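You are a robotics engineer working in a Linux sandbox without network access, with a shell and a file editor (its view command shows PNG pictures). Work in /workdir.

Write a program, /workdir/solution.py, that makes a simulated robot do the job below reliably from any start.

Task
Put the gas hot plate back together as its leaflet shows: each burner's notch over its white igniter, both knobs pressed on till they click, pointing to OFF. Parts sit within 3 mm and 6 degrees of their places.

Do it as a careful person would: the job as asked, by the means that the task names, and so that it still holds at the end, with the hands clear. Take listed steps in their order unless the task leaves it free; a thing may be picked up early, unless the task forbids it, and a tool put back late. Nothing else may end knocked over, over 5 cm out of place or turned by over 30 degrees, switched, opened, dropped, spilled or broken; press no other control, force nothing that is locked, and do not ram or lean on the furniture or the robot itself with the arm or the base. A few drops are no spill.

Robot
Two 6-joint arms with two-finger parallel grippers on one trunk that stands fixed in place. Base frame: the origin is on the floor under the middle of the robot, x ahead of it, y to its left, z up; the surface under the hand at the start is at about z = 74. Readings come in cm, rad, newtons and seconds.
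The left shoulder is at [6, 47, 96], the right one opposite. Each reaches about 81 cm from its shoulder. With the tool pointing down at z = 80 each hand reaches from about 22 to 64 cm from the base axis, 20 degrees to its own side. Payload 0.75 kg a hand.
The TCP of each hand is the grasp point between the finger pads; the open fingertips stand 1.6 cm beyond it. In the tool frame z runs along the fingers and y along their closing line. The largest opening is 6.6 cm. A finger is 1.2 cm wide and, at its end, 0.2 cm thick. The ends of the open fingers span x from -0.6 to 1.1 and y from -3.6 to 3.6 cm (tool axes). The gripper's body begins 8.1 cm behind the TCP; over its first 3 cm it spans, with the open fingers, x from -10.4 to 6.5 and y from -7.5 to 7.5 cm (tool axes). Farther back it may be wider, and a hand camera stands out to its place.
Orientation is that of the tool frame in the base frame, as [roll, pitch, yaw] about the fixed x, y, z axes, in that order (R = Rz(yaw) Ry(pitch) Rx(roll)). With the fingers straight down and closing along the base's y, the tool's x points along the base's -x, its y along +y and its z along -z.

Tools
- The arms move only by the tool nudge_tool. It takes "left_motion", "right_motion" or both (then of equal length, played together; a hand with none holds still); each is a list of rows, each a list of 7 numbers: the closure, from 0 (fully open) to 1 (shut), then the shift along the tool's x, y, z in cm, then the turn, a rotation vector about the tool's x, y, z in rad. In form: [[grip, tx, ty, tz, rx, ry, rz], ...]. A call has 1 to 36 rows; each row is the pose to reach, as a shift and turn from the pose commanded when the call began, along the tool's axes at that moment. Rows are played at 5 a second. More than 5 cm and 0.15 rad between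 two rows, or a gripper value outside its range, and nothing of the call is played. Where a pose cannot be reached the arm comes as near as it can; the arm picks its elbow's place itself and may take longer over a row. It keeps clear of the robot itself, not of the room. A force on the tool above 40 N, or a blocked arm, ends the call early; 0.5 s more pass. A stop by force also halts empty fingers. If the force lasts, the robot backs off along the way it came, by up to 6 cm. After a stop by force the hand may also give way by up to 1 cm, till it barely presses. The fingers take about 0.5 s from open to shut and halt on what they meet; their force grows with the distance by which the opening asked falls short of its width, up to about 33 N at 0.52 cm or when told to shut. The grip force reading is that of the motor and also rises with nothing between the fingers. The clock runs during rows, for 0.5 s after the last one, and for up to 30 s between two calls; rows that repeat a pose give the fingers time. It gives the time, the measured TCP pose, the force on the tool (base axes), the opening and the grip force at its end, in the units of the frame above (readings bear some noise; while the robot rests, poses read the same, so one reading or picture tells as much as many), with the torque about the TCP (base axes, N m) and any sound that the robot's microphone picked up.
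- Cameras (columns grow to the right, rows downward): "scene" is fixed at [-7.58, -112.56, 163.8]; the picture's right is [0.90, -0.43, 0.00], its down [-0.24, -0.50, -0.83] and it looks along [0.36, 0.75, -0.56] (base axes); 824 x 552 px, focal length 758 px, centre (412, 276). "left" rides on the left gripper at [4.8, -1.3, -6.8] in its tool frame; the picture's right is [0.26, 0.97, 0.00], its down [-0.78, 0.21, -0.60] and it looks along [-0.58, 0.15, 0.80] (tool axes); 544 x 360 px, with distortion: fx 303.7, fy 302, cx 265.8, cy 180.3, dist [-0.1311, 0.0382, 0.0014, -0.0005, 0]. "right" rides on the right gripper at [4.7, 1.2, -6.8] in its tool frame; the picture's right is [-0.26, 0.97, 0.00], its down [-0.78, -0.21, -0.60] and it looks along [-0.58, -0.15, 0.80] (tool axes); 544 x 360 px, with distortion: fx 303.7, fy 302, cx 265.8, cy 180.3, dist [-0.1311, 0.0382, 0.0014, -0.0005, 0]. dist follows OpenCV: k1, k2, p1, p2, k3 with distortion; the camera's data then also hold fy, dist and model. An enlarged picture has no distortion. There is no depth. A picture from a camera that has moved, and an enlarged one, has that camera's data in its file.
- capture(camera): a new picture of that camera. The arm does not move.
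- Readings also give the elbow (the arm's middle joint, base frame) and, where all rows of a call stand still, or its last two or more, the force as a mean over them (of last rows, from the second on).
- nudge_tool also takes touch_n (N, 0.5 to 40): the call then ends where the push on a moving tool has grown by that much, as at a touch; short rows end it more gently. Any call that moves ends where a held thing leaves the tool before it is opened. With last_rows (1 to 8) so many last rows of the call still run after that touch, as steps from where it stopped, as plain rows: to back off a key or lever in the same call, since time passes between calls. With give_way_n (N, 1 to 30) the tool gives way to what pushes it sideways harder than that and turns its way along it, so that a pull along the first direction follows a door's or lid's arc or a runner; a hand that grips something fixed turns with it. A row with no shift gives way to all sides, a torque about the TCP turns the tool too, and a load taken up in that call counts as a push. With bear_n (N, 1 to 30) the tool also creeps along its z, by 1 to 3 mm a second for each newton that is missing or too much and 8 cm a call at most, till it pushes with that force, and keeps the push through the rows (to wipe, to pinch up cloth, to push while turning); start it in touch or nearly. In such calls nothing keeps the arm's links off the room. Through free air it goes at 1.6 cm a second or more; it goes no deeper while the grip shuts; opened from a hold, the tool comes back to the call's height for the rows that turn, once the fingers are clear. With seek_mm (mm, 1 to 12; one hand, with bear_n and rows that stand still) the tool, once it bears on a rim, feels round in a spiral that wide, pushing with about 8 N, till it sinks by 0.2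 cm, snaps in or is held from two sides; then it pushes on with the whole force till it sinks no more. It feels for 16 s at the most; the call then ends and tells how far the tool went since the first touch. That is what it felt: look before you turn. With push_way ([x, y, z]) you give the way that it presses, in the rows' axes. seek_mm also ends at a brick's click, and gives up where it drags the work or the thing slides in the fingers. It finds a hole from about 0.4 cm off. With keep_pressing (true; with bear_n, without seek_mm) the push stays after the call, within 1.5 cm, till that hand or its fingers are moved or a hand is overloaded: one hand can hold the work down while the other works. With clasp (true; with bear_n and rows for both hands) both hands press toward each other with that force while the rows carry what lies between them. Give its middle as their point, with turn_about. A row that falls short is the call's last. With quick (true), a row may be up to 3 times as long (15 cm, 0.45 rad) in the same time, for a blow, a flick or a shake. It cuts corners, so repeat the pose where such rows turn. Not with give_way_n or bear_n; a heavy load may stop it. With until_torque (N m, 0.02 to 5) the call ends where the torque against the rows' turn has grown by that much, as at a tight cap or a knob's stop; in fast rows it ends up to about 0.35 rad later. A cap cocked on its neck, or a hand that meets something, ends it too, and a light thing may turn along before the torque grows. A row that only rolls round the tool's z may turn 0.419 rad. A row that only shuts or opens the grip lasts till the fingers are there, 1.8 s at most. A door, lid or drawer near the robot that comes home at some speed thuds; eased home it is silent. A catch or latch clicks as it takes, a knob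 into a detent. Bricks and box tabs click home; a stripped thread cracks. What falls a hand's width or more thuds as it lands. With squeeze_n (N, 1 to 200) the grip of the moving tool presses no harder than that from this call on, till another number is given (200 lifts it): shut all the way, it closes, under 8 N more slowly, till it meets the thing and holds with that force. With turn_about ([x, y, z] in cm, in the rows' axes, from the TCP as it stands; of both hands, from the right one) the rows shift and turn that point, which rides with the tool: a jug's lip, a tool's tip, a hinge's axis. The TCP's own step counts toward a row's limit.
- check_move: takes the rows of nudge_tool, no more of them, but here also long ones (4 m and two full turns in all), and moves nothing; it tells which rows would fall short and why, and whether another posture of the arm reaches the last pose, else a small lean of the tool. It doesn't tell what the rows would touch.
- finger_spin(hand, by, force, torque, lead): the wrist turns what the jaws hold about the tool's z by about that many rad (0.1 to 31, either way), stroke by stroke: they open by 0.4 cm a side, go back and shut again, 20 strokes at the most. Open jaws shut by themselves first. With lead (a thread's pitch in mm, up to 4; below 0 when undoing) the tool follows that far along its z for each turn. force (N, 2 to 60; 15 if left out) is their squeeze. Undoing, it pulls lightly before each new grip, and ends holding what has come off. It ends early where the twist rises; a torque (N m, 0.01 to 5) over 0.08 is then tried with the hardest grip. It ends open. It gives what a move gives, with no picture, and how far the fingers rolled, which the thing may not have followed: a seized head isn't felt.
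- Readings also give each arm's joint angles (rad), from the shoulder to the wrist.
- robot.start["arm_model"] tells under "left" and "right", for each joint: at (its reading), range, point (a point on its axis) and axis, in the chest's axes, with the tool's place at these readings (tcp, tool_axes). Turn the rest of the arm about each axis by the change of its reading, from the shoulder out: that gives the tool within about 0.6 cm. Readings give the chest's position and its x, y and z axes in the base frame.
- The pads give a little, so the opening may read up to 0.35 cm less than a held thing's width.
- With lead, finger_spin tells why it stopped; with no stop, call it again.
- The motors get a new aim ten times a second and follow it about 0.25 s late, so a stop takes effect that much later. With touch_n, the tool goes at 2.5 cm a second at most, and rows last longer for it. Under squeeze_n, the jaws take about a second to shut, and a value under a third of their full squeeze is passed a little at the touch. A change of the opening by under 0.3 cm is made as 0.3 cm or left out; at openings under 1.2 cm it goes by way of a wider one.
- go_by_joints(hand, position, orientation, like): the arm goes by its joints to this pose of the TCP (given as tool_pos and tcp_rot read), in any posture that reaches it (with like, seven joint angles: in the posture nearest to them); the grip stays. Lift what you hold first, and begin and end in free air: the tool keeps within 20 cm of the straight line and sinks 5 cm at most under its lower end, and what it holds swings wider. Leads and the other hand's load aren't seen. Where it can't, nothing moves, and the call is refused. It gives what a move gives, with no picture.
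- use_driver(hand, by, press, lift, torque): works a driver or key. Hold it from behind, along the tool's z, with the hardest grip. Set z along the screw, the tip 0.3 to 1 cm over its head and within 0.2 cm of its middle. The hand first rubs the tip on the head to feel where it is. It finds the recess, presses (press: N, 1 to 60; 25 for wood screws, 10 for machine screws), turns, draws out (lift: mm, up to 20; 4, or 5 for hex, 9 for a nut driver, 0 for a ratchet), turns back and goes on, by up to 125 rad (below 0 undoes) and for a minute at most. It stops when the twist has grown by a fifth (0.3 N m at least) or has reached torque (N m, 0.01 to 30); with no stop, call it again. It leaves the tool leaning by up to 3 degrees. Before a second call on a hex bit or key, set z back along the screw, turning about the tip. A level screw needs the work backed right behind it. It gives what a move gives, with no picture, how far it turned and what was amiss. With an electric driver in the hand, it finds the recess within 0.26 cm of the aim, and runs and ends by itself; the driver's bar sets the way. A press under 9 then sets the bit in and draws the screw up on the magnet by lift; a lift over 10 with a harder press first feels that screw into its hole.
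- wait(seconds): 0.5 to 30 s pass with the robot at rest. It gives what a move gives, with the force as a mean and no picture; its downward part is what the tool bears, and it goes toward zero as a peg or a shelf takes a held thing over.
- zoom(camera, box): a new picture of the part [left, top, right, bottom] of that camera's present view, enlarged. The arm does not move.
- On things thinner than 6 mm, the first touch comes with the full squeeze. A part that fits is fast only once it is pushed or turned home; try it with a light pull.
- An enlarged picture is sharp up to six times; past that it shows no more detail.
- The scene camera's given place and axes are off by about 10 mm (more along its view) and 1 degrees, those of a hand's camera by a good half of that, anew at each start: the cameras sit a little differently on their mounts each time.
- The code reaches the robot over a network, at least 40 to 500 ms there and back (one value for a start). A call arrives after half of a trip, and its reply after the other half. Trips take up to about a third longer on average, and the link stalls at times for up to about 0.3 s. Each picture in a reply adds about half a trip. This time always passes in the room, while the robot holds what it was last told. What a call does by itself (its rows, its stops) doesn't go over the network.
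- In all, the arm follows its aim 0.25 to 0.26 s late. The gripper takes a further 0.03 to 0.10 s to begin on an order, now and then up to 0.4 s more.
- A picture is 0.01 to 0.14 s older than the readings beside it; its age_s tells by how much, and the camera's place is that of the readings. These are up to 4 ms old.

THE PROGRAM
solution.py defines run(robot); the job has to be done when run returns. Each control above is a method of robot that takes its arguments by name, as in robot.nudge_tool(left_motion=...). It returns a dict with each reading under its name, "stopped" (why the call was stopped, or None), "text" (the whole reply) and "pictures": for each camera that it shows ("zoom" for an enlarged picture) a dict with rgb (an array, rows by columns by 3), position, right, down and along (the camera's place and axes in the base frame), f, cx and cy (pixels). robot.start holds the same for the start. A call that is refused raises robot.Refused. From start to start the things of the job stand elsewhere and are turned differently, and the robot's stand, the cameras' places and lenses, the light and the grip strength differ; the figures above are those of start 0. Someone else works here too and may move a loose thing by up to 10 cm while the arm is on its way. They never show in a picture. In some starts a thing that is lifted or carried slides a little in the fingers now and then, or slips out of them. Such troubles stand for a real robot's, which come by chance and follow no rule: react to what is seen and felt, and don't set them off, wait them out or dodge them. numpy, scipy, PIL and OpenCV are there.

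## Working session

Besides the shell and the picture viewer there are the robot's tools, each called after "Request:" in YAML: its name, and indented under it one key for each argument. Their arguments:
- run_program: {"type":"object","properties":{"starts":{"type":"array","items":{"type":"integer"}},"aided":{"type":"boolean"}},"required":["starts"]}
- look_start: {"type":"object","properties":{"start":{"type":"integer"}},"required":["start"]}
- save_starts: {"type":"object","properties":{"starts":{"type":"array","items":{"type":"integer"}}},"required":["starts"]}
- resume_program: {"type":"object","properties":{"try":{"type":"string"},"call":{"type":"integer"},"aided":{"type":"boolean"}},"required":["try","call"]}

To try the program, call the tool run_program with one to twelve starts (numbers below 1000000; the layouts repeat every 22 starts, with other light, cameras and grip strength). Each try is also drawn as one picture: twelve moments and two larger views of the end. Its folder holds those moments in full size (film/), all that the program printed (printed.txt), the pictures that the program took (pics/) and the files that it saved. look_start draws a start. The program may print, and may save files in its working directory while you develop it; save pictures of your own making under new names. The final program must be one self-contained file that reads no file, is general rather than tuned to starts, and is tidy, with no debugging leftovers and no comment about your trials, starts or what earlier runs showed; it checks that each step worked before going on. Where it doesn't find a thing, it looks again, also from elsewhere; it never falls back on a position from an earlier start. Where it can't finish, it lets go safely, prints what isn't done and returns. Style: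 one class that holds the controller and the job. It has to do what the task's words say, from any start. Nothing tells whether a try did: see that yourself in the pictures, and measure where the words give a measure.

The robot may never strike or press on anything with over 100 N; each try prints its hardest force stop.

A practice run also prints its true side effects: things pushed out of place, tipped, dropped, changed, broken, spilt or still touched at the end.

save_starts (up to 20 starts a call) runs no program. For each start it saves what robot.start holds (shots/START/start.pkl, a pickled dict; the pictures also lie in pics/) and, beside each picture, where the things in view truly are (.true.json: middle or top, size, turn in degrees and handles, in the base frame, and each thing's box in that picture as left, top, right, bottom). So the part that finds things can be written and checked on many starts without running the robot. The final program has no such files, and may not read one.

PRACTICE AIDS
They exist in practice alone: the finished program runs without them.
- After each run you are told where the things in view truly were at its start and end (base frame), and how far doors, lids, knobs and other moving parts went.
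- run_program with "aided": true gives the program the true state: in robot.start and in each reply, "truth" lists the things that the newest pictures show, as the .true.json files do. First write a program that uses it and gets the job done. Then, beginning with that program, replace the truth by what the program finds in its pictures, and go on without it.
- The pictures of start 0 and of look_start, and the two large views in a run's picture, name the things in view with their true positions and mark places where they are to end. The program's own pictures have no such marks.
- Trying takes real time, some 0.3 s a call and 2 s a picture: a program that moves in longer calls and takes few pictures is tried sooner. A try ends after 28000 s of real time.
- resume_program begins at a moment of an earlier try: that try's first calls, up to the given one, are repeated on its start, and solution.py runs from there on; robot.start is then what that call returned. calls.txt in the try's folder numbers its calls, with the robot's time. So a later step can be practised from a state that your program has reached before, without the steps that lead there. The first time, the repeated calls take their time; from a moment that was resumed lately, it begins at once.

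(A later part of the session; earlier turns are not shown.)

```bash
cd /workdir && cat build.py && wc -l src/* && cat src/e_job.py
```

```text
"""build.py [final] -> solution.py"""
import sys,glob,re
s=''.join(open(f).read() for f in sorted(glob.glob('src/[a-e]_*.py')))
clean=''.join(l for l in s.splitlines(True) if '#DBG' not in l)
open('clean.py','w').write(clean)
open('solution.py','w').write(clean if 'final' in sys.argv else s)
for i,l in enumerate(clean.split('\n'),1):
    if len(l)>120: print(i,len(l),l.strip()[:150])
names=set(re.findall(r'def (\w+)',clean))|set(re.findall(r'\b[A-Z][A-Z_]+\b',clean))
print('once:',[n for n in names if len(re.findall(r'\b'+n+r'\b',clean))<2], len(clean.split('\n')),'lines')
compile(clean,'clean','exec')
  175 src/a_geometry.py
  224 src/b_shapes.py
  234 src/c_vision.py
  175 src/d_maps.py
 1022 src/e_job.py
 1830 total
# ---------------------------------------------------------------- the job

PAD = shift(PAD_X, 0, 1.0)  # where the finger pads bear, in the tool's frame
RUN_UP = DEG * np.array([0.7, 1.6, 1.5, 1.2, 1.6, 1.2])  # enough to set each joint sliding
BAND = FRICTION * [0, 1, 1, 0, 0, 0]  # the friction of shoulder and elbow alone
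SEEN, CLEAR = 0.55, 0.78  # scores of a fit that counts, and of one that leaves no doubt
SET_ASIDE = -1000  # a cost of regrasping that always sends a part to the board


def log(*a): #DBG
    with open("log.txt", "a") as f: print(*a, file=f) #DBG
class Trouble(Exception):
    """A step did not go as planned."""


class Stopped(Trouble):
    """The robot ended a motion on its force reading, which the joints' friction alone can bring about."""


class Moved(Trouble):
    """A thing does not show where it was."""


def middle_of(part):
    return (part.pose @ shift(0, 0, part.kind.height / 2))[:3, 3]


def failure_costs(seat, arm, tools):
    """Cost of tool poses for being like those that the arm has tried in vain for this seat."""
    return sum(weight * np.exp(-norm((tools - tool) * [1.4, 1.4, 1.4, 0.2], axis=(-2, -1)) ** 2)
               for failed_arm, tool, weight in seat.failures if failed_arm is arm)


def approach(part, grip):
    """The direction from which the hand comes down on a part, and how far off it lines up."""
    aslant = 10 * DEG < tilt_of(part.pose) < FALLEN
    return part.pose[:3, Z] if aslant else UP, part.kind.height + 1 - min(grip.low, 1)


class HotPlateJob:
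    """Drives both arms through the steps of the leaflet."""

    def __init__(self, robot):
        self.robot, self.state = robot, robot.start
        # A picture that shows too little can also make a fit break down numerically.
        self.mishaps = (Trouble, robot.Refused, ValueError, IndexError, cv2.error)
        self.plate, self.board, self.parts = None, None, []
        self.seats = [Record(kind=kind, pose=shift(0, y, 0) @ kind.seat, part=None, done=False, failures=[])
                      for kind, y in STEPS]
        for seat, next_on_top in zip(self.seats, [None, None, *self.seats[4:], None, None]):
            seat.cover = next_on_top
        self.arms = []
        for name, side in (("left", LEFT), ("right", RIGHT)):
            arm = Record(name=name, side=side, offsets=np.zeros(6), base=np.zeros(3), mount=MOUNT[side],
                         opening=FULL_OPENING, part=None, lag=np.zeros(6), sense=np.ones(6), up=UP,
                         tint=np.zeros(3), in_step=False, parked=False)
            self.read(arm)
            arm.aim = arm.joints
            self.arms.append(arm)

    # ------------------------------------------------------------ readings

    def read(self, arm):
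        pose = shift(*self.state[f"{arm.name}_tool_pos"])
        pose[:3, :3] = Rotation.from_euler("xyz", self.state[f"{arm.name}_tcp_rot"]).as_matrix()
        arm.joints, arm.width = inverse(arm.side, pose), self.state[f"{arm.name}_grip_width"]
        arm.force = norm(self.state[f"{arm.name}_ft_force"])

    @staticmethod
    def tool_at(arm, joints):
        return shift(*arm.base) @ forward(arm.side, joints + arm.offsets)

    def tool(self, arm):
        """Where the tool truly is."""
        return self.tool_at(arm, arm.joints)

    @staticmethod
    def solve(arm, tool):
        """The joint readings at which the tool is truly at this pose."""
        return inverse(arm.side, shift(*-arm.base) @ tool) - arm.offsets

    def look(self, arm, around=None, radius=0.0):
        """A picture from the hand camera, enlarged around a point if one is given."""
        if around is None:
            picture = self.robot.capture(camera=arm.name)["pictures"][arm.name]
        else:
            local = apply(inv(self.tool(arm) @ arm.mount), around[None])[0]
            size = np.array(arm.size[::-1])
            half = size / 2 * np.clip(2 * radius * arm.lens.focal[1] / max(local[Z], 1) / size[1], 0.36, 0.98)
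            middle = np.clip(project(arm.lens, local), half, size - half)
            box = np.r_[middle - half, middle + half]
            picture = self.robot.zoom(camera=arm.name, box=box.round().astype(int).tolist())["pictures"]["zoom"]
        lens = Record(focal=np.array([picture["f"], picture.get("fy", picture["f"])]),
                      centre=np.array([picture["cx"], picture["cy"]]) - 0.5,
                      distortion=np.array(picture.get("dist", np.zeros(5)), float))
        image = np.float32(picture["rgb"])
        if around is None:
            arm.lens, arm.size = lens, image.shape[:2]
        return Record(image=image, lens=lens, pose=self.tool(arm) @ arm.mount, arm=arm, joints=arm.joints,
                      tint=arm.tint, free=free_of_fingers(image.shape, lens, arm.mount, arm.width))

    # ------------------------------------------------------------ motion

    def play(self, arm, waypoints):
        """Runs the arm through these joint angles, in rows short enough for the robot."""
        path = [arm.aim]
        for joints in waypoints:
            poses = forward(arm.side, np.linspace(path[-1], joints, 9))
            moves = 8 * to_vector(inv(poses[:-1]) @ poses[1:])
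            rows = 1 + int(max(norm(moves[:, :3], axis=1).max() / 3.5, norm(moves[:, 3:], axis=1).max() / 0.12))
            path += list(np.linspace(path[-1], joints, rows + 1)[1:])
        closure = 1 - arm.opening / FULL_OPENING
        arm.parked = False
        for first in range(0, len(path) - 1, 30):
            stretch = np.array(path[first:first + 31])
            poses = forward(arm.side, stretch)
            rows = [[closure, *row] for row in to_vector(inv(poses[0]) @ poses[1:]).tolist()]
            self.state = self.robot.nudge_tool(**{f"{arm.name}_motion": rows})
            self.read(arm)
            if arm.part and arm.part.kind is KNOB and re.search("heard.*(snap|click)", self.state["text"]):
                arm.part.clicked = True
            if "heard" in self.state["text"]: log("      " + re.search("heard.*", self.state["text"])[0]) #DBG
            miss, stopped = to_vector(inv(poses[-1]) @ forward(arm.side, arm.joints)), self.state["stopped"]
            if stopped or norm(miss[:3]) > 8 or norm(miss[3:]) > 0.2:
                log("      STOP", stopped, arm.joints.round(2), self.state[arm.name + "_ft_force"], sys._getframe(1).f_code.co_name, sys._getframe(2).f_code.co_name) #DBG
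                arm.aim, arm.in_step = arm.joints, False
                if arm.part and stopped and "left the tool" in stopped:
                    self.note_release(arm)
                if stopped and "force" in stopped:
                    raise Stopped(f"the {arm.name} arm was stopped by force")
                raise Trouble(f"the {arm.name} arm stopped: {stopped or 'it fell short'}")
            arm.aim = stretch[-1]

    def get_in_step(self, arm):
        """Rows count from the robot's commanded pose; one absolute move makes that known again."""
        if not arm.in_step:
            pose = forward(arm.side, arm.aim)
            self.state = self.robot.go_by_joints(
                hand=arm.name, position=pose[:3, 3].tolist(), like=np.insert(arm.aim, 2, 0).tolist(),
                orientation=Rotation.from_matrix(pose[:3, :3]).as_euler("xyz").tolist())
            self.read(arm)
            arm.in_step = not self.state["stopped"]

    def set_opening(self, arm, opening):
        arm.opening = min(opening, FULL_OPENING)
        self.play(arm, [arm.aim] * 3)

    def travel(self, arm, tool):
        """Brings the tool to a pose through free air, with the other arm out of the way."""
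        for other in self.arms:
            if other is not arm and not other.parked:
                self.park(other)
        self.fly(arm, self.solve(arm, tool))

    def park(self, arm):
        self.fly(arm, inverse(arm.side, shift(27, -55 * arm.side, 104) @ hand_pose(np.pi, 0)))
        arm.parked = True

    def fly(self, arm, joints):
        """Goes to a posture through free air; after a stop it tries a little higher."""
        for attempt in range(12):
            path = self.flight_path(arm, joints, min(attempt, 4))
            with suppress(Stopped):
                if self.laden(arm):
                    self.carry(arm, path)
                else:
                    self.play(arm, [path[0], path[0], *path, path[-1]] - BAND - self.sag(arm))
                self.play(arm, [joints + BAND - self.sag(arm)] * 3)
                return self.get_in_step(arm)
        raise Trouble(f"the {arm.name} arm is blocked")

    def flight_path(self, arm, joints, allowance):
        """Joint angles on the way to a posture, with the shoulder lifted wherever things are near."""
        hull, heights = hand_hull(arm.side, arm.width)[0], self.flying_heights() + allowance
        path = np.linspace(arm.joints, joints, 3 + int(np.abs(joints - arm.joints) @ [25, 25, 15, 8, 8, 6]))
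        if arm.part:
            hull = np.vstack([hull, apply(inv(arm.grasp), arm.part.kind.shape.edges[::5, :3])])
            path = self.levelled(arm, path)
        for _ in range(3):
            points = apply(self.tool_at(arm, path), hull)
            lever = norm(points[..., :2] - shoulder(arm.side)[:2], axis=-1)
            lacking = (heights[cells_of(points)] - points[..., Z]) / np.maximum(lever, 25)
            path[:, 1] -= maximum_filter1d(np.clip(lacking.max(1), 0, 0.2), 7)
        return path

    def levelled(self, arm, path):
        """The path with as much of the held part's tipping taken out as the joints allow."""
        tools = self.tool_at(arm, path)
        ups = (tools @ inv(arm.grasp))[:, :3, Z]
        tipping = np.cross(ups, unit(np.linspace(ups[0], ups[-1], len(ups))))
        for share in (1, 0.7, 0.4):
            righted = tools.copy()
            righted[:, :3, :3] = Rotation.from_rotvec(share * tipping).as_matrix() @ tools[:, :3, :3]
            level = self.solve(arm, righted)
            if np.isinf(strain(level)).sum() <= np.isinf(strain(path)).sum() and np.abs(np.diff(level.T)).max() < 0.35:
                return level
        return path

    def carry(self, arm, path):
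        """Takes a heavy part along a path; shoulder and elbow move by turns, or their friction reads as a force."""
        far_out = np.where(too_far_to_lift(path), path[:, 1], np.inf)
        lifts = np.minimum(path[:, 1], np.minimum.accumulate(far_out[::-1])[::-1])
        for first in range(0, len(path) - 1, 6):
            leg = path[first:first + 7].copy()
            leg[:, 1] = lifts[first:first + 7].min()
            self.heave(arm, leg[0, 1])
            across = leg + BAND * np.sign(leg[-1, 2] - leg[0, 2])
            self.play(arm, [leg[0] + BAND, leg[0] + BAND, across[0], *across] - self.sag(arm))

    def heave(self, arm, lift):
        """Raises the shoulder to this angle under a heavy part; far out it only creeps, so the aim stays close."""
        aim, lead, creeping = arm.joints - BAND - self.sag(arm), (BAND + self.sag(arm))[1], False
        for _ in range(150):
            before, creeping = arm.joints[1], creeping or too_far_to_lift(arm.joints)
            if before < lift + 0.3 * DEG:
                return
            aim[1] = before - (lead if creeping else 5 * DEG)
            try:
                self.play(arm, [aim] * (25 if creeping else 2))
            except Stopped:
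                lead = max(lead - 0.2 * DEG * creeping, 3.1 * DEG)
            log(f"      heave {creeping} {lead / DEG:.1f} {(before - arm.joints[1]) / DEG:.2f} left {(arm.joints[1] - lift) / DEG:.1f}", arm.joints[1:3].round(2), self.state[arm.name + "_ft_force"]) #DBG
            creeping = not creeping and arm.joints[1] > before - 0.5 * DEG
        raise Trouble(f"the {arm.name} arm cannot lift its load")

    @staticmethod
    def laden(arm):
        return arm.part is not None and arm.part.kind is GRATE

    def overloaded(self, arm):
        return self.laden(arm) and too_far_to_lift(arm.joints)

    def sag(self, arm):
        return SAG + HEAVY_SAG * self.laden(arm)

    def lead(self, arm, direction):
        """How far the aim must lie ahead of the joints: going down (1), at rest (0) or going up (-1)."""
        return direction * arm.sense * FRICTION - self.sag(arm) + arm.lag

    def line_up(self, arm, goal):
        """Comes down on a tool pose with a run-up, so that each joint's friction always acts the same way."""
        joints = self.solve(arm, goal)
        start = joints - arm.sense * RUN_UP
        aims = np.vstack([[start + self.lead(arm, -1)] * 4, np.linspace(start, joints, 11) + self.lead(arm, 1)])
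        if self.overloaded(arm):
            aims[:, 1] = np.maximum(aims[:, 1], arm.joints[1] - 3.2 * DEG)
        self.play(arm, aims)
        return joints - arm.joints

    def settle_over(self, arm, target, probes, tolerance):
        """Lines the tool up until the probes (tool frame) lie over their places.

        target() looks and gives the tool pose that is wanted; the last one is returned.
        """
        goal, arm.lag = target(), np.zeros(6)
        arm.sense = np.where(self.solve(arm, shift(*-arm.up) @ goal) < self.solve(arm, goal), -1, 1)
        arm.sense[[1, 2, 4]] = 1, 1, -1
        for attempt in range(10):
            if self.solve(arm, goal)[2] < JOINT_LOW[2] + 0.3:
                break
            with suppress(Stopped):
                error = self.line_up(arm, goal)
                goal = target()
                miss = norm(np.cross(apply(self.tool(arm), probes) - apply(goal, probes), arm.up), axis=1).max()
                log(f"      settle {attempt} miss {miss:.2f} h {self.height_over(arm, goal):.2f} err", np.round(error / DEG, 2)) #DBG
                height = self.height_over(arm, goal)
                level = abs(height) < 0.45 or height < 0 and self.overloaded(arm)
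                if level and miss < tolerance * (1 + 0.15 * attempt):
                    return goal
                arm.lag = np.clip(arm.lag + error * (0.4 if attempt else 0.7), -2 * DEG, 2 * DEG)
        raise Trouble(f"the {arm.name} hand could not be lined up")

    def glide(self, arm, goal, heights, direction):
        """Moves the tool along its way of approach, to these heights over a pose."""
        self.play(arm, self.solve(arm, shift(*np.outer(arm.up, heights)) @ goal) + self.lead(arm, direction))
< truncated lines 294-762 >
...and the spot to set it down at first, if any."""
        part = seat.part
        room = self.room(part)
        ways = [Record(arm=arm, grip=grip, take=self.take_costs(arm, seat, grip, room),
                       put=self.put_costs(arm, seat, grip, room))
                for arm in self.arms for grip in part.kind.grips]
        options = [((way.take + way.put).min(), way, (way.take + way.put).argmin(), None) for way in ways]

        def by_way_of(spots, way, end):
            """Each of some good grasps for one end of the way, with its cost for each spot."""
            for index in np.argsort(end)[:150:len(end) // 400 + 1]:
                if np.isfinite(end[index]):
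                    tools = shift(0, 0, -0.1) @ spots @ way.grip.hands[index]
                    yield index, end[index] + self.tool_costs(
                        way.arm, tools, way.grip.opening, room, 30 * (part.kind is GRATE))

        if min(option[0] for option in options) > regrasp_cost + 2 and len(spots := self.free_spots(part)):
            onward = np.full(len(spots), np.inf)
            for way in ways:
                for _, costs in by_way_of(spots, way, way.put + way.grip.costs):
                    onward = np.minimum(onward, costs)
            onward += regrasp_cost + 0.01 * norm((spots - part.pose)[:, :2, 3], axis=1)
            options += [((costs + onward).min(), way, index, spots[(costs + onward).argmin()])
                        for way in ways for index, costs in by_way_of(spots, way, way.take)]
        cost, way, index, spot = min(options, key=lambda option: option[0])
        log(f"   plan cost {cost:.1f} {way.arm.name} w{way.grip.width} lean {np.arcsin(way.grip.hands[index][2, 0]) / DEG:.0f}", None if spot is None else spot[:2, 3], np.round([o[0] for o in options[:len(ways)]], 1)) #DBG
        if not np.isfinite(cost):
            raise Trouble(f"the {part.kind.name} cannot be brought to its place")
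        return way.arm, way.grip, way.grip.hands[index], spot

    def plan_righting(self, seat):
        """How to take a part that has fallen over: the arm, the grip and the grasp."""
        grip, room = grip_across(seat.kind, seat.part.pose), self.room(seat.part)
        costs = np.array([self.take_costs(arm, seat, grip, room) for arm in self.arms])
        if not np.isfinite(costs).any():
            raise Trouble(f"the fallen {seat.kind.name} cannot be reached")
        side, index = np.unravel_index(costs.argmin(), costs.shape)
        log(f"   righting cost {costs.min():.1f}", self.arms[side].name, (seat.part.pose @ grip.hands[index])[Z, :3]) #DBG
        return self.arms[side], grip, grip.hands[index]

    def best_for_held(self, arm, poses, costs, overload):
        """Of these poses for the held part, the one that suits the arm best.

        A part never lies in the fingers quite as planned, so one that suits the planned grasp will do at a pinch.
        """
        room = self.room(arm.part)
        as_held, as_planned = (self.tool_costs(arm, poses @ grasp, arm.grip.opening, room, overload * self.laden(arm))
                               for grasp in (arm.grasp, arm.planned))
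        spins = np.abs(self.solve(arm, poses @ arm.grasp)[:, 5] - arm.joints[5])
        costs = costs + np.minimum(as_held, as_planned + 1) + 0.4 * spins
        if not np.isfinite(costs).any():
            raise Trouble(f"the {arm.part.kind.name} cannot be put down as it is held")
        return poses[costs.argmin()]

    # ------------------------------------------------------------ handling

    def pick(self, arm, part, grip, grasp):
        """Takes a part with the tool at this pose in its frame, and lifts it."""
        kind = part.kind
        arm.up, hover = approach(part, grip)

        def target():
            view = self.look(arm, middle_of(part), kind.radius + 1.5)
            if not self.track(part, view, [0.3, 0.3, 0.1, 0.004, 0.004, 0.03]):
                raise Moved(f"the {kind.name} is no longer where it lay")
            return shift(*hover * arm.up) @ part.pose @ grasp

        self.travel(arm, shift(0, 0, 1.5) @ shift(*hover * arm.up) @ part.pose @ grasp)
        goal = shift(*-hover * arm.up) @ self.settle_over(arm, target, PAD[None, :3, 3], 0.14)
        self.set_opening(arm, grip.opening)
        if self.lower(arm, goal) > 0.35:
            raise Trouble(f"the fingers did not get down around the {kind.name}")
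        log("   at grasp", to_vector(inv(goal) @ self.tool(arm)).round(3)) #DBG
        slip = to_vector(inv(self.tool(arm) @ PAD) @ goal @ PAD) * [1, 0, 1, 0, 1, 0]
        self.set_opening(arm, 0)
        log("   width", arm.width) #DBG
        if abs(arm.width - grip.width) > 0.45:
            raise Trouble(f"the fingers did not close on the {kind.name}")
        arm.part, arm.grip, arm.planned, arm.grasp, arm.slip, arm.up = part, grip, grasp, grasp, slip, UP
        self.rise(arm, 3)
        self.measure_held(arm, self.look(arm))

    def hold_over(self, arm, seat):
        """Lines the held part up just over its seat; gives the tool pose that seats it."""
        kind = seat.kind
        hover = kind.entry + 0.8
        tools, extra = self.seat_tools(arm, seat, arm.grasp[None])
        place = inv(self.plate) @ self.best_for_held(arm, tools[:, 0] @ inv(arm.grasp), extra[:, 0], 2)
        seat.failures.append((arm, self.plate @ place @ arm.grasp, 1))
        log(f"   place tip {tilt_of(place) / DEG:.0f}", self.solve(arm, self.plate @ place @ arm.grasp).round(2)) #DBG

        def target():
            view = self.look(arm)
            self.measure_held(arm, view)
            plate = self.plate_in(view)
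            if plate is None:
                raise Moved("the hot plate is no longer where it stood")
            return shift(0, 0, hover) @ plate @ place @ arm.grasp

        self.travel(arm, shift(0, 0, hover + 2.5) @ self.plate @ place @ arm.grasp)
        radius = kind.radius if kind.turns <= 4 else 0
        probes = apply(inv(arm.grasp), ring(radius, 0, 4))
        return shift(0, 0, -hover) @ self.settle_over(arm, target, probes, 0.07 + 0.005 * radius)

    def put_on(self, arm, seat):
        """Sets the held part into its seat and lets go."""
        part = arm.part
        for _ in range(2):
            try:
                goal = self.hold_over(arm, seat)
            except Moved:
                self.follow_plate()
                goal = self.hold_over(arm, seat)
            is_in = self.lower(arm, goal, 0.7) < (0.5 if seat.kind is KNOB else 0.28)
            if is_in and seat.kind is KNOB:
                self.press(arm, goal)
            if part.clicked if seat.kind is KNOB else is_in:
                self.release(arm)
                part.pose = self.plate @ seat.pose @ turn(Z, yaw_of(inv(self.plate @ seat.pose) @ part.pose))
                return
            log("   NOT IN") #DBG
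            self.rise(arm, 2.5)
        raise Trouble(f"the {seat.kind.name} does not go into its place")

    def lay_down(self, arm, spot=None):
        """Lays the held part on the board, on the nearest spot that will do if none is given."""
        if spot is None:
            fallen = all(arm.grip is not grip for grip in arm.part.kind.grips)
            spots, costs = self.tipping_spots(arm) if fallen else (self.free_spots(arm.part), 0)
            ways = norm((spots - self.tool(arm))[:, :2, 3], axis=1)
            spot = self.best_for_held(arm, spots, np.resize(costs, len(spots)) + 0.1 * ways, 30)
            log(f"   lay at", spot[:3, 3], f"tilt {tilt_of(spot) / DEG:.0f}", self.solve(arm, spot @ arm.grasp).round(2)) #DBG
        goal = spot @ arm.grasp
        self.travel(arm, shift(0, 0, 4) @ goal)
        self.settle_over(arm, lambda: shift(0, 0, 1.5) @ goal, PAD[None, :3, 3], 0.4)
        self.lower(arm, shift(0, 0, -0.1) @ goal)
        self.release(arm)

    def set_down_here(self, arm):
        """Lowers the held part onto whatever lies under it."""
        points = apply(self.tool(arm) @ inv(arm.grasp), arm.part.kind.shape.edges[:, :3])
        gap = (points[:, Z] - self.terrain()[cells_of(points)]).min()
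        self.lower(arm, shift(0, 0, -max(gap, 0)) @ self.tool(arm))

    def note_release(self, arm):
        arm.part.pose, arm.part = self.tool(arm) @ inv(arm.grasp), None

    def release(self, arm):
        """Takes the push out of the joints, lets go and draws the hand back."""
        opening = arm.grip.opening if arm.part else arm.width + 1
        if arm.part:
            self.note_release(arm)
        with suppress(Stopped):
            self.play(arm, [arm.joints + self.lead(arm, 0)])
        self.set_opening(arm, opening)
        self.rise(arm, 4)
        self.set_opening(arm, FULL_OPENING)
        arm.up = UP

    def recover(self):
        """Leaves both hands empty, open and in free air."""
        for arm in self.arms:
            arm.in_step = False
            if arm.part and arm.width < arm.grip.width - 0.6:
                self.note_release(arm)
            with suppress(*self.mishaps):
                if arm.part and not arm.part.clicked:
                    self.lay_down(arm)
            with suppress(*self.mishaps):
                if arm.part:
                    self.set_down_here(arm)
            with suppress(*self.mishaps):
                if arm.opening < FULL_OPENING:
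                    self.release(arm)

    # ------------------------------------------------------------ the steps

    def find_part(self, seat):
        """Gives the seat the nearest part of its kind, measured afresh; tells whether there is one."""
        kind, last_seen = seat.kind, None
        for attempt, distance in enumerate((31, 27, 33, 24, 29, 35)):
            if last_seen is not None:
                self.search(distance_from(last_seen) < 11 + kind.radius, distance)
            if self.is_missing(kind):
                self.search(self.around_board(8), distance)
            free = [part for part in self.parts if part.kind is kind
                    and all(other is seat or other.part is not part for other in self.seats)]
            last_seen = None
            if free and (attempt > 2 or not self.is_missing(kind)):
                seat.part = min(free, key=lambda part: norm((part.pose - self.plate @ seat.pose)[:3, 3]))
                if self.study(seat.part):
                    return True
                last_seen, self.parts = seat.part.pose, [part for part in self.parts if part is not seat.part]
        return False

    def move_part(self, seat, regrasp_cost):
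        """Takes a seat's part to its place, or to a better spot on the board; tells whether it went to its place."""
        if seat.kind.waist and tilt_of(seat.part.pose) > FALLEN:
            (arm, grip, grasp), spot = self.plan_righting(seat), None
        else:
            arm, grip, grasp, spot = self.plan(seat, regrasp_cost)
        seat.failures.append((arm, seat.part.pose @ grasp, 8))
        self.pick(arm, seat.part, grip, grasp)
        seat.failures.pop()
        if spot is not None or not grip.seats:
            self.lay_down(arm, spot)
            return False
        self.put_on(arm, seat)
        view = self.look(arm)
        self.anchor(view, view)
        return self.track(seat.part, view, [0.3, 0.3, 0.3, 0.04, 0.04, 0.06]) and self.is_seated(seat)

    def install(self, seat):
        """Carries out one step of the leaflet, trying again after any trouble; tells whether it is done."""
        regrasp_cost = 4
        for _ in range(9):
            try:
                if seat.part and seat.part.clicked:
                    if not (self.study(seat.part) and self.is_seated(seat)):
                        print("A knob has clicked on for good, but could not be seen to point to OFF.")
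                    return True
                if not self.find_part(seat):
                    print(f"No {seat.kind.name} was found.")
                    return False
                if self.is_seated(seat):
                    return True
                if seat.cover and seat.cover.done and self.find_part(seat.cover):
                    self.move_part(seat.cover, SET_ASIDE)
                    seat.cover.done = False
                elif self.move_part(seat, regrasp_cost):
                    return True
                else: log("   not seated yet") #DBG
                regrasp_cost += 5
            except self.mishaps as trouble:
                print(f"Trying again: {trouble}.")
                log(f"   TROUBLE {trouble}") #DBG
                if not isinstance(trouble, Trouble): import traceback; log(traceback.format_exc()) #DBG
                self.recover()
        return False

    def run(self):
        """Goes through the leaflet; pans and burners are checked again before the caps go on, the rest at the end."""
        try:
            for arm in self.arms:
                self.park(arm)
            self.calibrate()
            self.take_stock()
            for seat in self.seats[:6] + self.seats[2:] + self.seats[6:]:
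                log("==", seat.kind.name, seat.pose[Y, 3], self.state["time"]) #DBG
                seat.done = self.install(seat)
                if not seat.done:
                    break
        except self.mishaps as trouble:
            print(trouble)
        self.recover()
        for arm in self.arms:
            with suppress(*self.mishaps):
                self.park(arm)
        left = [seat.kind.name for seat in self.seats if not seat.done]
        print("Not done: " + ", ".join(left) if left else "The hot plate is together.")
    def note(self, text): #DBG
        log("   NOTE", text); print(text) #DBG
    def show(self, view, part, text): #DBG
        self.shown = getattr(self, "shown", 0) + 1 #DBG
        log(f"      [fit{self.shown}] {text}", part.pose[:3, 3].round(2), f"tilt {tilt_of(part.pose) / DEG:.1f} yaw {yaw_of(part.pose) / DEG:.1f}") #DBG
    def pack(self, views): #DBG
        return [dict(png=cv2.imencode(".png", np.uint8(v.image))[1], lens=v.lens, pose=v.pose, free=np.packbits(v.free), mount=v.arm.mount, width=v.arm.width, tint=v.tint) for v in views] #DBG
    def dump(self, part, views, doubt, pivot, near, found): #DBG
        names = lambda shape: next((k.name for k, _ in STEPS if k.shape is shape), "plate") #DBG
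        pickle.dump(dict(kind=part.kind.name, guess=part.pose, views=self.pack(views), doubt=doubt, pivot=pivot, near=[(names(a), b) for a, b in near], found=found), open(f"fit{getattr(self, 'shown', 0) + 1:03d}.pkl", "wb")) #DBG
    def dump_survey(self, views): #DBG
        self.surveys = getattr(self, "surveys", 0) + 1 #DBG
        log("   SURVEY", self.surveys, len(views)) #DBG
        pickle.dump(dict(views=self.pack(views), plate=self.plate, parts=[(p.kind.name, p.pose) for p in self.parts], board=self.board), open(f"survey{self.surveys}.pkl", "wb")) #DBG


def run(robot):
    np.set_printoptions(precision=3, suppress=True, linewidth=170) #DBG
    HotPlateJob(robot).run()
```

```bash
cd /workdir && sed -n 290,540p src/e_job.py
```

```text
                self.glide(arm, goal, np.linspace(aim, end, 2 + int((aim - end) / 0.25))[1:], 1)
                aim = end
                log("      lower", round(aim, 2), (self.tool(arm) - goal)[:3, 3].round(2), self.state[arm.name + "_ft_force"]) #DBG
        return self.height_over(arm, goal)

    def press(self, arm, goal):
        """Pushes the held knob ever harder until its click is heard."""
        aim = self.aimed_height(arm, goal)
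        with suppress(Stopped):
            while aim > -4 and not arm.part.clicked:
                aim, force = aim - 0.3, arm.force
                self.glide(arm, goal, [aim + 0.15, aim], 1)
                log("      press", round(aim, 2), (self.tool(arm) - goal)[:3, 3].round(2), self.state[arm.name + "_ft_force"]) #DBG
                if force > 30 and arm.force < force / 2:
                    # Past its force limit after the last row, the robot drops its aim without a word.
                    arm.aim, arm.in_step = arm.joints, False
                    return

    def rise(self, arm, height):
        goal = shift(*height * arm.up) @ self.tool(arm)
        for attempt in range(4):
            with suppress(Stopped):
                if self.overloaded(arm) or attempt and self.laden(arm):
                    return self.heave(arm, self.solve(arm, goal)[1])
                start = min(self.height_over(arm, goal), 0)
                return self.glide(arm, goal, np.linspace(start, 0, 2 + int(-start / 0.5)), -1)
        raise Trouble(f"the {arm.name} hand is stuck")

    # ------------------------------------------------------------ room

    def is_held(self, part):
        return any(arm.part is part for arm in self.arms)

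    def terrain(self, without=None):
        """Map of the height of the things on the table, the leaflets behind it and the robot's platform."""
        heights = np.full(MAP_X.shape, self.board[Z, 3])
        if without is not None and abs(without.pose[Z, Z]) > np.cos(FALLEN):
            up, origin = (without.pose @ shift(0, 0, without.kind.height * (without.pose[Z, Z] < 0)))[:3, 2:].T
            underside = origin[Z] - ((MAP_X - origin[X]) * up[X] + (MAP_Y - origin[Y]) * up[Y]) / up[Z]
            heights = np.where(distance_from(without.pose) < without.kind.radius + 4,
                               np.clip(underside, heights - BOARD_THICKNESS, heights), heights)
        leaflets = np.minimum(TABLE_Z + 2 * (MAP_X - self.board[X, 3] - BOARD_HALF[X] - 7), TABLE_Z + 28)
        heights = np.maximum.reduce([heights, leaflets, heights_of(PLATE, self.plate, 23)])
        heights[MAP_X < PLATFORM_X] = PLATFORM_Z
        for part in self.parts:
            if part is not without and not self.is_held(part):
                heights = np.maximum(heights, heights_of(part.kind.shape, part.pose, part.kind.radius + 2))
        return np.float32(heights)

    def flying_heights(self):
        if self.plate is None:
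            return np.full(MAP_X.shape, TABLE_Z + 16)
        return np.maximum(widen(self.terrain(), 2.5) + 1.5, self.plate[Z, 3] + 0.5)

    def room(self, part):
        """The terrain for handling a part, without the seats' own pegs, widened a little and a lot."""
        heights, top = self.terrain(part), self.plate[Z, 3]
        for seat in self.seats:
            heights[(distance_from(self.plate @ seat.pose) < 3.1) & (heights < top + 2.2)] = top
        return widen(heights, 0.25), widen(heights, 1.25)

    def tool_costs(self, arm, tools, opening, room, overload=0.0):
        """Cost of tool poses by posture and by the room for the hand; infinite where they won't do."""
        joints = self.solve(arm, tools)
        costs = strain(joints) + np.where(too_far_to_lift(joints), overload, 0)
        good = np.isfinite(costs)
        costs[good] += 0.5 * strain(self.solve(arm, shift(0, 0, 3) @ tools[good]))
        hull, margins = hand_hull(arm.side, opening)
        extra = []
        for some in np.array_split(tools[good], good.sum() // 3000 + 1):
            points = apply(some, hull)
            cells, level = cells_of(points), points[..., Z] - margins
            tight, wide = ((level - heights[cells]).min(-1) for heights in room)
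            extra.append(np.where(tight < 0, np.inf, np.clip(-2 * wide, 0, 2)))
        costs[good] += np.concatenate(extra)
        return costs

    def viewpoints(self, arm, point, distance):
        """Tool poses that aim the camera at a point from so far, their costs and their directions from it."""
        tools = hand_pose(*grid(DEG * np.arange(0, 360, 15), DEG * np.arange(-10, 61, 10)))
        sights = apply(tools @ arm.mount, np.array([[0, -0.15 * distance, distance]]))[:, 0]
        tools[:, :3, 3] = point - sights
        heights = self.flying_heights()
        costs = self.tool_costs(arm, tools, FULL_OPENING, (heights, heights))
        return tools, costs, unit((tools @ arm.mount)[:, :3, 3] - point)

    def look_from_above(self, point, distance, count=1, radius=None):
        """Pictures of a point by the empty hand that gets there best: from above, then from the side.

        Near the table's edge the camera keeps to the robot's side, so that the dark floor isn't behind the point.
        """
        choices = [(arm, *self.viewpoints(arm, point, distance)) for arm in self.arms if not arm.part]
        arm, tools, costs, sights = min(choices, key=lambda choice: (
            choice[2] + 8 * (1 - choice[3][:, Z])).min() + 0.3 * choice[0].parked)
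        costs = costs + 4 * np.maximum(sights[:, X], 0) * (point[X] < self.board[X, 3] - 0.8 * BOARD_HALF[X])
        first = (costs + 8 * (1 - sights[:, Z])).argmin()
        second = (costs + 6 * np.abs(norm(sights - sights[first], axis=1) - 0.6)).argmin()
        views = []
        for index in [first, second][:count]:
            if np.isfinite(costs[index]):
                self.travel(arm, tools[index])
                views.append(self.look(arm, point, radius) if radius else self.look(arm))
                if radius and point[Z] > self.plate[Z, 3]:
                    self.anchor(views[-1], self.look(arm))
        return views

    # ------------------------------------------------------------ the hot plate, and calibration on it

    def find_hot_plate(self, riders=()):
        """Looks over the table with either hand until the plate shows; gives its pose."""
        top = TABLE_Z + BOARD_THICKNESS + PLATE_HEIGHT
        for x, y, heading in ((34, 14, 165), (38, 30, 180), (30, 4, 200), (40, 18, 130), (26, 20, 180)):
            for arm in self.arms:
                if not arm.part:
                    self.travel(arm, shift(x, -arm.side * y, 106) @ hand_pose(-arm.side * heading * DEG, 0))
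                    found = find_plate(self.look(arm), top, riders)
                    if found.score > 0.65 and found.count > 200:
                        return shift(*found.pose[:3, 3]) @ turn(Z, yaw_of(found.pose))
        raise Trouble("the hot plate was not found")

    def find_mount(self, arm, images):
        arm.mount, score = fit_mount(arm.side, arm.lens, np.mean(images, 0))
        log("mount", arm.name, to_vector(inv(MOUNT[arm.side]) @ arm.mount).round(3), round(score, 2)) #DBG

    def sight_plate(self, arm):
        """The plate as the camera sees it from many postures of the arm."""
        seats = apply(self.plate, np.array([[x, y, 0] for x in (KNOB_X, BURNER_X) for y in (SEAT_Y, -SEAT_Y)]))
        seats = seats[np.argsort(norm(seats - shoulder(arm.side), axis=1))]
        postures = []
        for point, distance in ((seats[0], 30), (seats[1], 24), (seats[2], 27), (seats[:2].mean(0), 21)):
            tools, costs, _ = self.viewpoints(arm, point, distance)
            postures += list(self.solve(arm, tools[(costs < 4) & (tools[:, Z, 3] > self.plate[Z, 3] + 9)]))
        chosen = [min(postures, key=lambda joints: abs(joints[5]))]
        while len(chosen) < 9:
            spread = norm((np.array(postures)[:, None] - chosen) * [4, 4, 2, 1.5, 1.5, 0.5], axis=2).min(1)
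            chosen.append(postures[spread.argmax()])
        views, sightings = [], []
        for joints in sorted(chosen, key=lambda joints: joints[5]):
            self.travel(arm, self.tool_at(arm, joints))
            views.append(self.look(arm))
        self.find_mount(arm, [view.image for view in views])
        for view in views:
            view.pose = self.tool_at(arm, view.joints) @ arm.mount
            view.free = free_of_fingers(view.image.shape, view.lens, arm.mount, FULL_OPENING)
            found = fit(PLATE, slide_onto_edges(PLATE, self.plate, view, 60), [view],
                        [3, 3, 3, 0.1, 0.1, 0.1], (1.5, 1.2, *WIDE))
            if found.score < 0.6:
                found = find_plate(view, self.plate[Z, 3])
            log("   plate view", round(found.score, 2), found.count, to_vector(inv(self.plate) @ found.pose).round(2)) #DBG
            if found.score > 0.6 and found.count > 120:
                sightings.append((view, inv(view.pose) @ found.pose, found.certainty))
                view.pose = self.plate @ inv(found.pose) @ view.pose
        if sightings:
            arm.tint = tint_of([view for view, _, _ in sightings], self.plate)
            log("tint", arm.name, arm.tint) #DBG
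        return sightings

    def calibrate(self):
        """Learns the plate's pose, each arm's joint offsets and each camera's place on its hand."""
        for _ in range(3):
            self.plate = self.find_hot_plate()
            self.board = self.board_under_plate()
            sightings = [self.sight_plate(arm) for arm in sorted(self.arms, key=lambda arm: arm.parked)]
            if min(map(len, sightings)) >= 5 and self.adjust(sum(sightings, [])) > 0.85:
                return
        raise Trouble("the arms could not be calibrated on the hot plate")

    def board_under_plate(self):
        """Where to look for the board: the plate stands toward its back."""
        return shift(-6.5, 0, -PLATE_HEIGHT) @ shift(*self.plate[:3, 3])

    def adjust(self, sightings):
        """Sets the plate's pose and the arms' errors to explain the sightings; gives the share explained."""
        plate, mounts = self.plate, [arm.mount for arm in self.arms]
        doubt = np.r_[5, 5, 5, 1, np.tile([0.03] * 6 + [0.25] * 3 + [0.03] * 3 + [0.004] * 3, 2)]
        noise = np.diag(np.square([0.04] * 3 + [0.002] * 3))
        weights = [inv(np.linalg.cholesky(inv(certainty + np.eye(6)) + noise)) for _, _, certainty in sightings]

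        def misfit(scaled):
            values = scaled * doubt
            self.plate = plate @ shift(*values[:3]) @ turn(Z, values[3])
            for arm, mount, own in zip(self.arms, mounts, values[4:].reshape(2, -1)):
                arm.offsets, arm.base, arm.mount = own[:6], own[6:9], from_vector(own[9:]) @ mount
            errors = [weight @ to_vector(inv(self.tool_at(view.arm, view.joints) @ view.arm.mount @ seen) @ self.plate)
                      for (view, seen, _), weight in zip(sightings, weights)]
            return np.concatenate([*errors, scaled])

        result = least_squares(misfit, np.zeros(len(doubt)), max_nfev=8)
        result = least_squares(misfit, result.x, loss="cauchy", f_scale=2.5, max_nfev=12)
        errors = misfit(result.x)[:-len(doubt)].reshape(-1, 6)
        log("calibrated", self.plate[:3, 3].round(2), round(yaw_of(self.plate) / DEG, 2), "rms", errors.std(0).round(2), len(errors)) #DBG
        for arm in self.arms: log("  ", (arm.offsets / DEG).round(2), arm.base.round(2)) #DBG
        return np.mean(norm(errors, axis=1) < 8)

    def plate_in(self, view):
        """The plate as the view shows it, which takes out what is left of the arm's errors; None if it has moved."""
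        for reaches in (NARROW, WIDE):
            found = fit(PLATE, self.plate, [view], [0.1] * 3 + [0.002] * 3, reaches, self.scenery())
            log(f"      plate {found.score:.2f} {found.count}", to_vector(inv(self.plate) @ found.pose).round(3)) #DBG
            if found.score > 0.45 or found.total < 80:
                return found.pose if found.count > 40 else self.plate
        return None

    def anchor(self, view, whole):
        """Corrects a view's pose by the plate, as a whole picture from the same place shows it."""
        plate = self.plate_in(whole)
        if plate is None:
            self.follow_plate()
        else:
            view.pose = self.plate @ inv(plate) @ view.pose

    def follow_plate(self):
        """Finds the plate again; what lies on it has gone along with it."""
        riders = [part for part in self.parts if part.pose[Z, 3] > self.plate[Z, 3] - 1 and not self.is_held(part)]

        def move_to(pose):
            pose = shift(*pose[:2, 3], self.plate[Z, 3]) @ turn(Z, yaw_of(pose))
            for part in riders:
                part.pose = pose @ inv(self.plate) @ part.pose
            self.plate = pose

        move_to(self.find_hot_plate([(part.kind.shape, inv(self.plate) @ part.pose) for part in riders]))
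        points = apply(self.plate, np.array([[-3, SEAT_Y, 0], [-3, -SEAT_Y, 0]]))
        views = [view for point in points for view in self.look_from_above(point, 24)]
        move_to(fit(PLATE, self.plate, views, [1, 1, 0.02, 1e-4, 1e-4, 0.05], WIDE, self.scenery()).pose)
        log("   FOLLOWED plate", self.plate[:3, 3].round(2), yaw_of(self.plate) / DEG) #DBG

    # ------------------------------------------------------------ measuring the parts

    def scenery(self, without=None):
        """Shapes that can hide or lie behind another."""
        things = [(part.kind.shape, part.pose) for part in self.parts if part is not without]
        return things if without is None else things + [(PLATE, self.plate)]

    def refit(self, part, views, guesses, doubt, pivot=np.eye(4)):
        """Fits a part from guesses (pose, reaches, bar); tells whether it was seen.

        A guess is only tried while no fit has reached its bar. Seen along its axis a part looks
        much alike at two tilts, so a fit that tips it must be clearly better.
        """
        near = [thing for thing in self.scenery(part) if norm((thing[1] - part.pose)[:3, 3]) < 32]

        def better(best, pose, reaches, margin=0.0):
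            found = fit(part.kind.shape, pose, views, doubt, reaches, near, pivot)
            found.score *= min(found.count / 20, 1)
            change = inv(part.pose) @ found.pose
            found.merit = found.score - 0.9 * min(tilt_of(change), 0.2) - 0.1 * min(norm(change[:3, 3]), 0.6)
            return found if found.merit > best.merit + margin else best

        best = Record(merit=-1)
        tried = 0 #DBG
```

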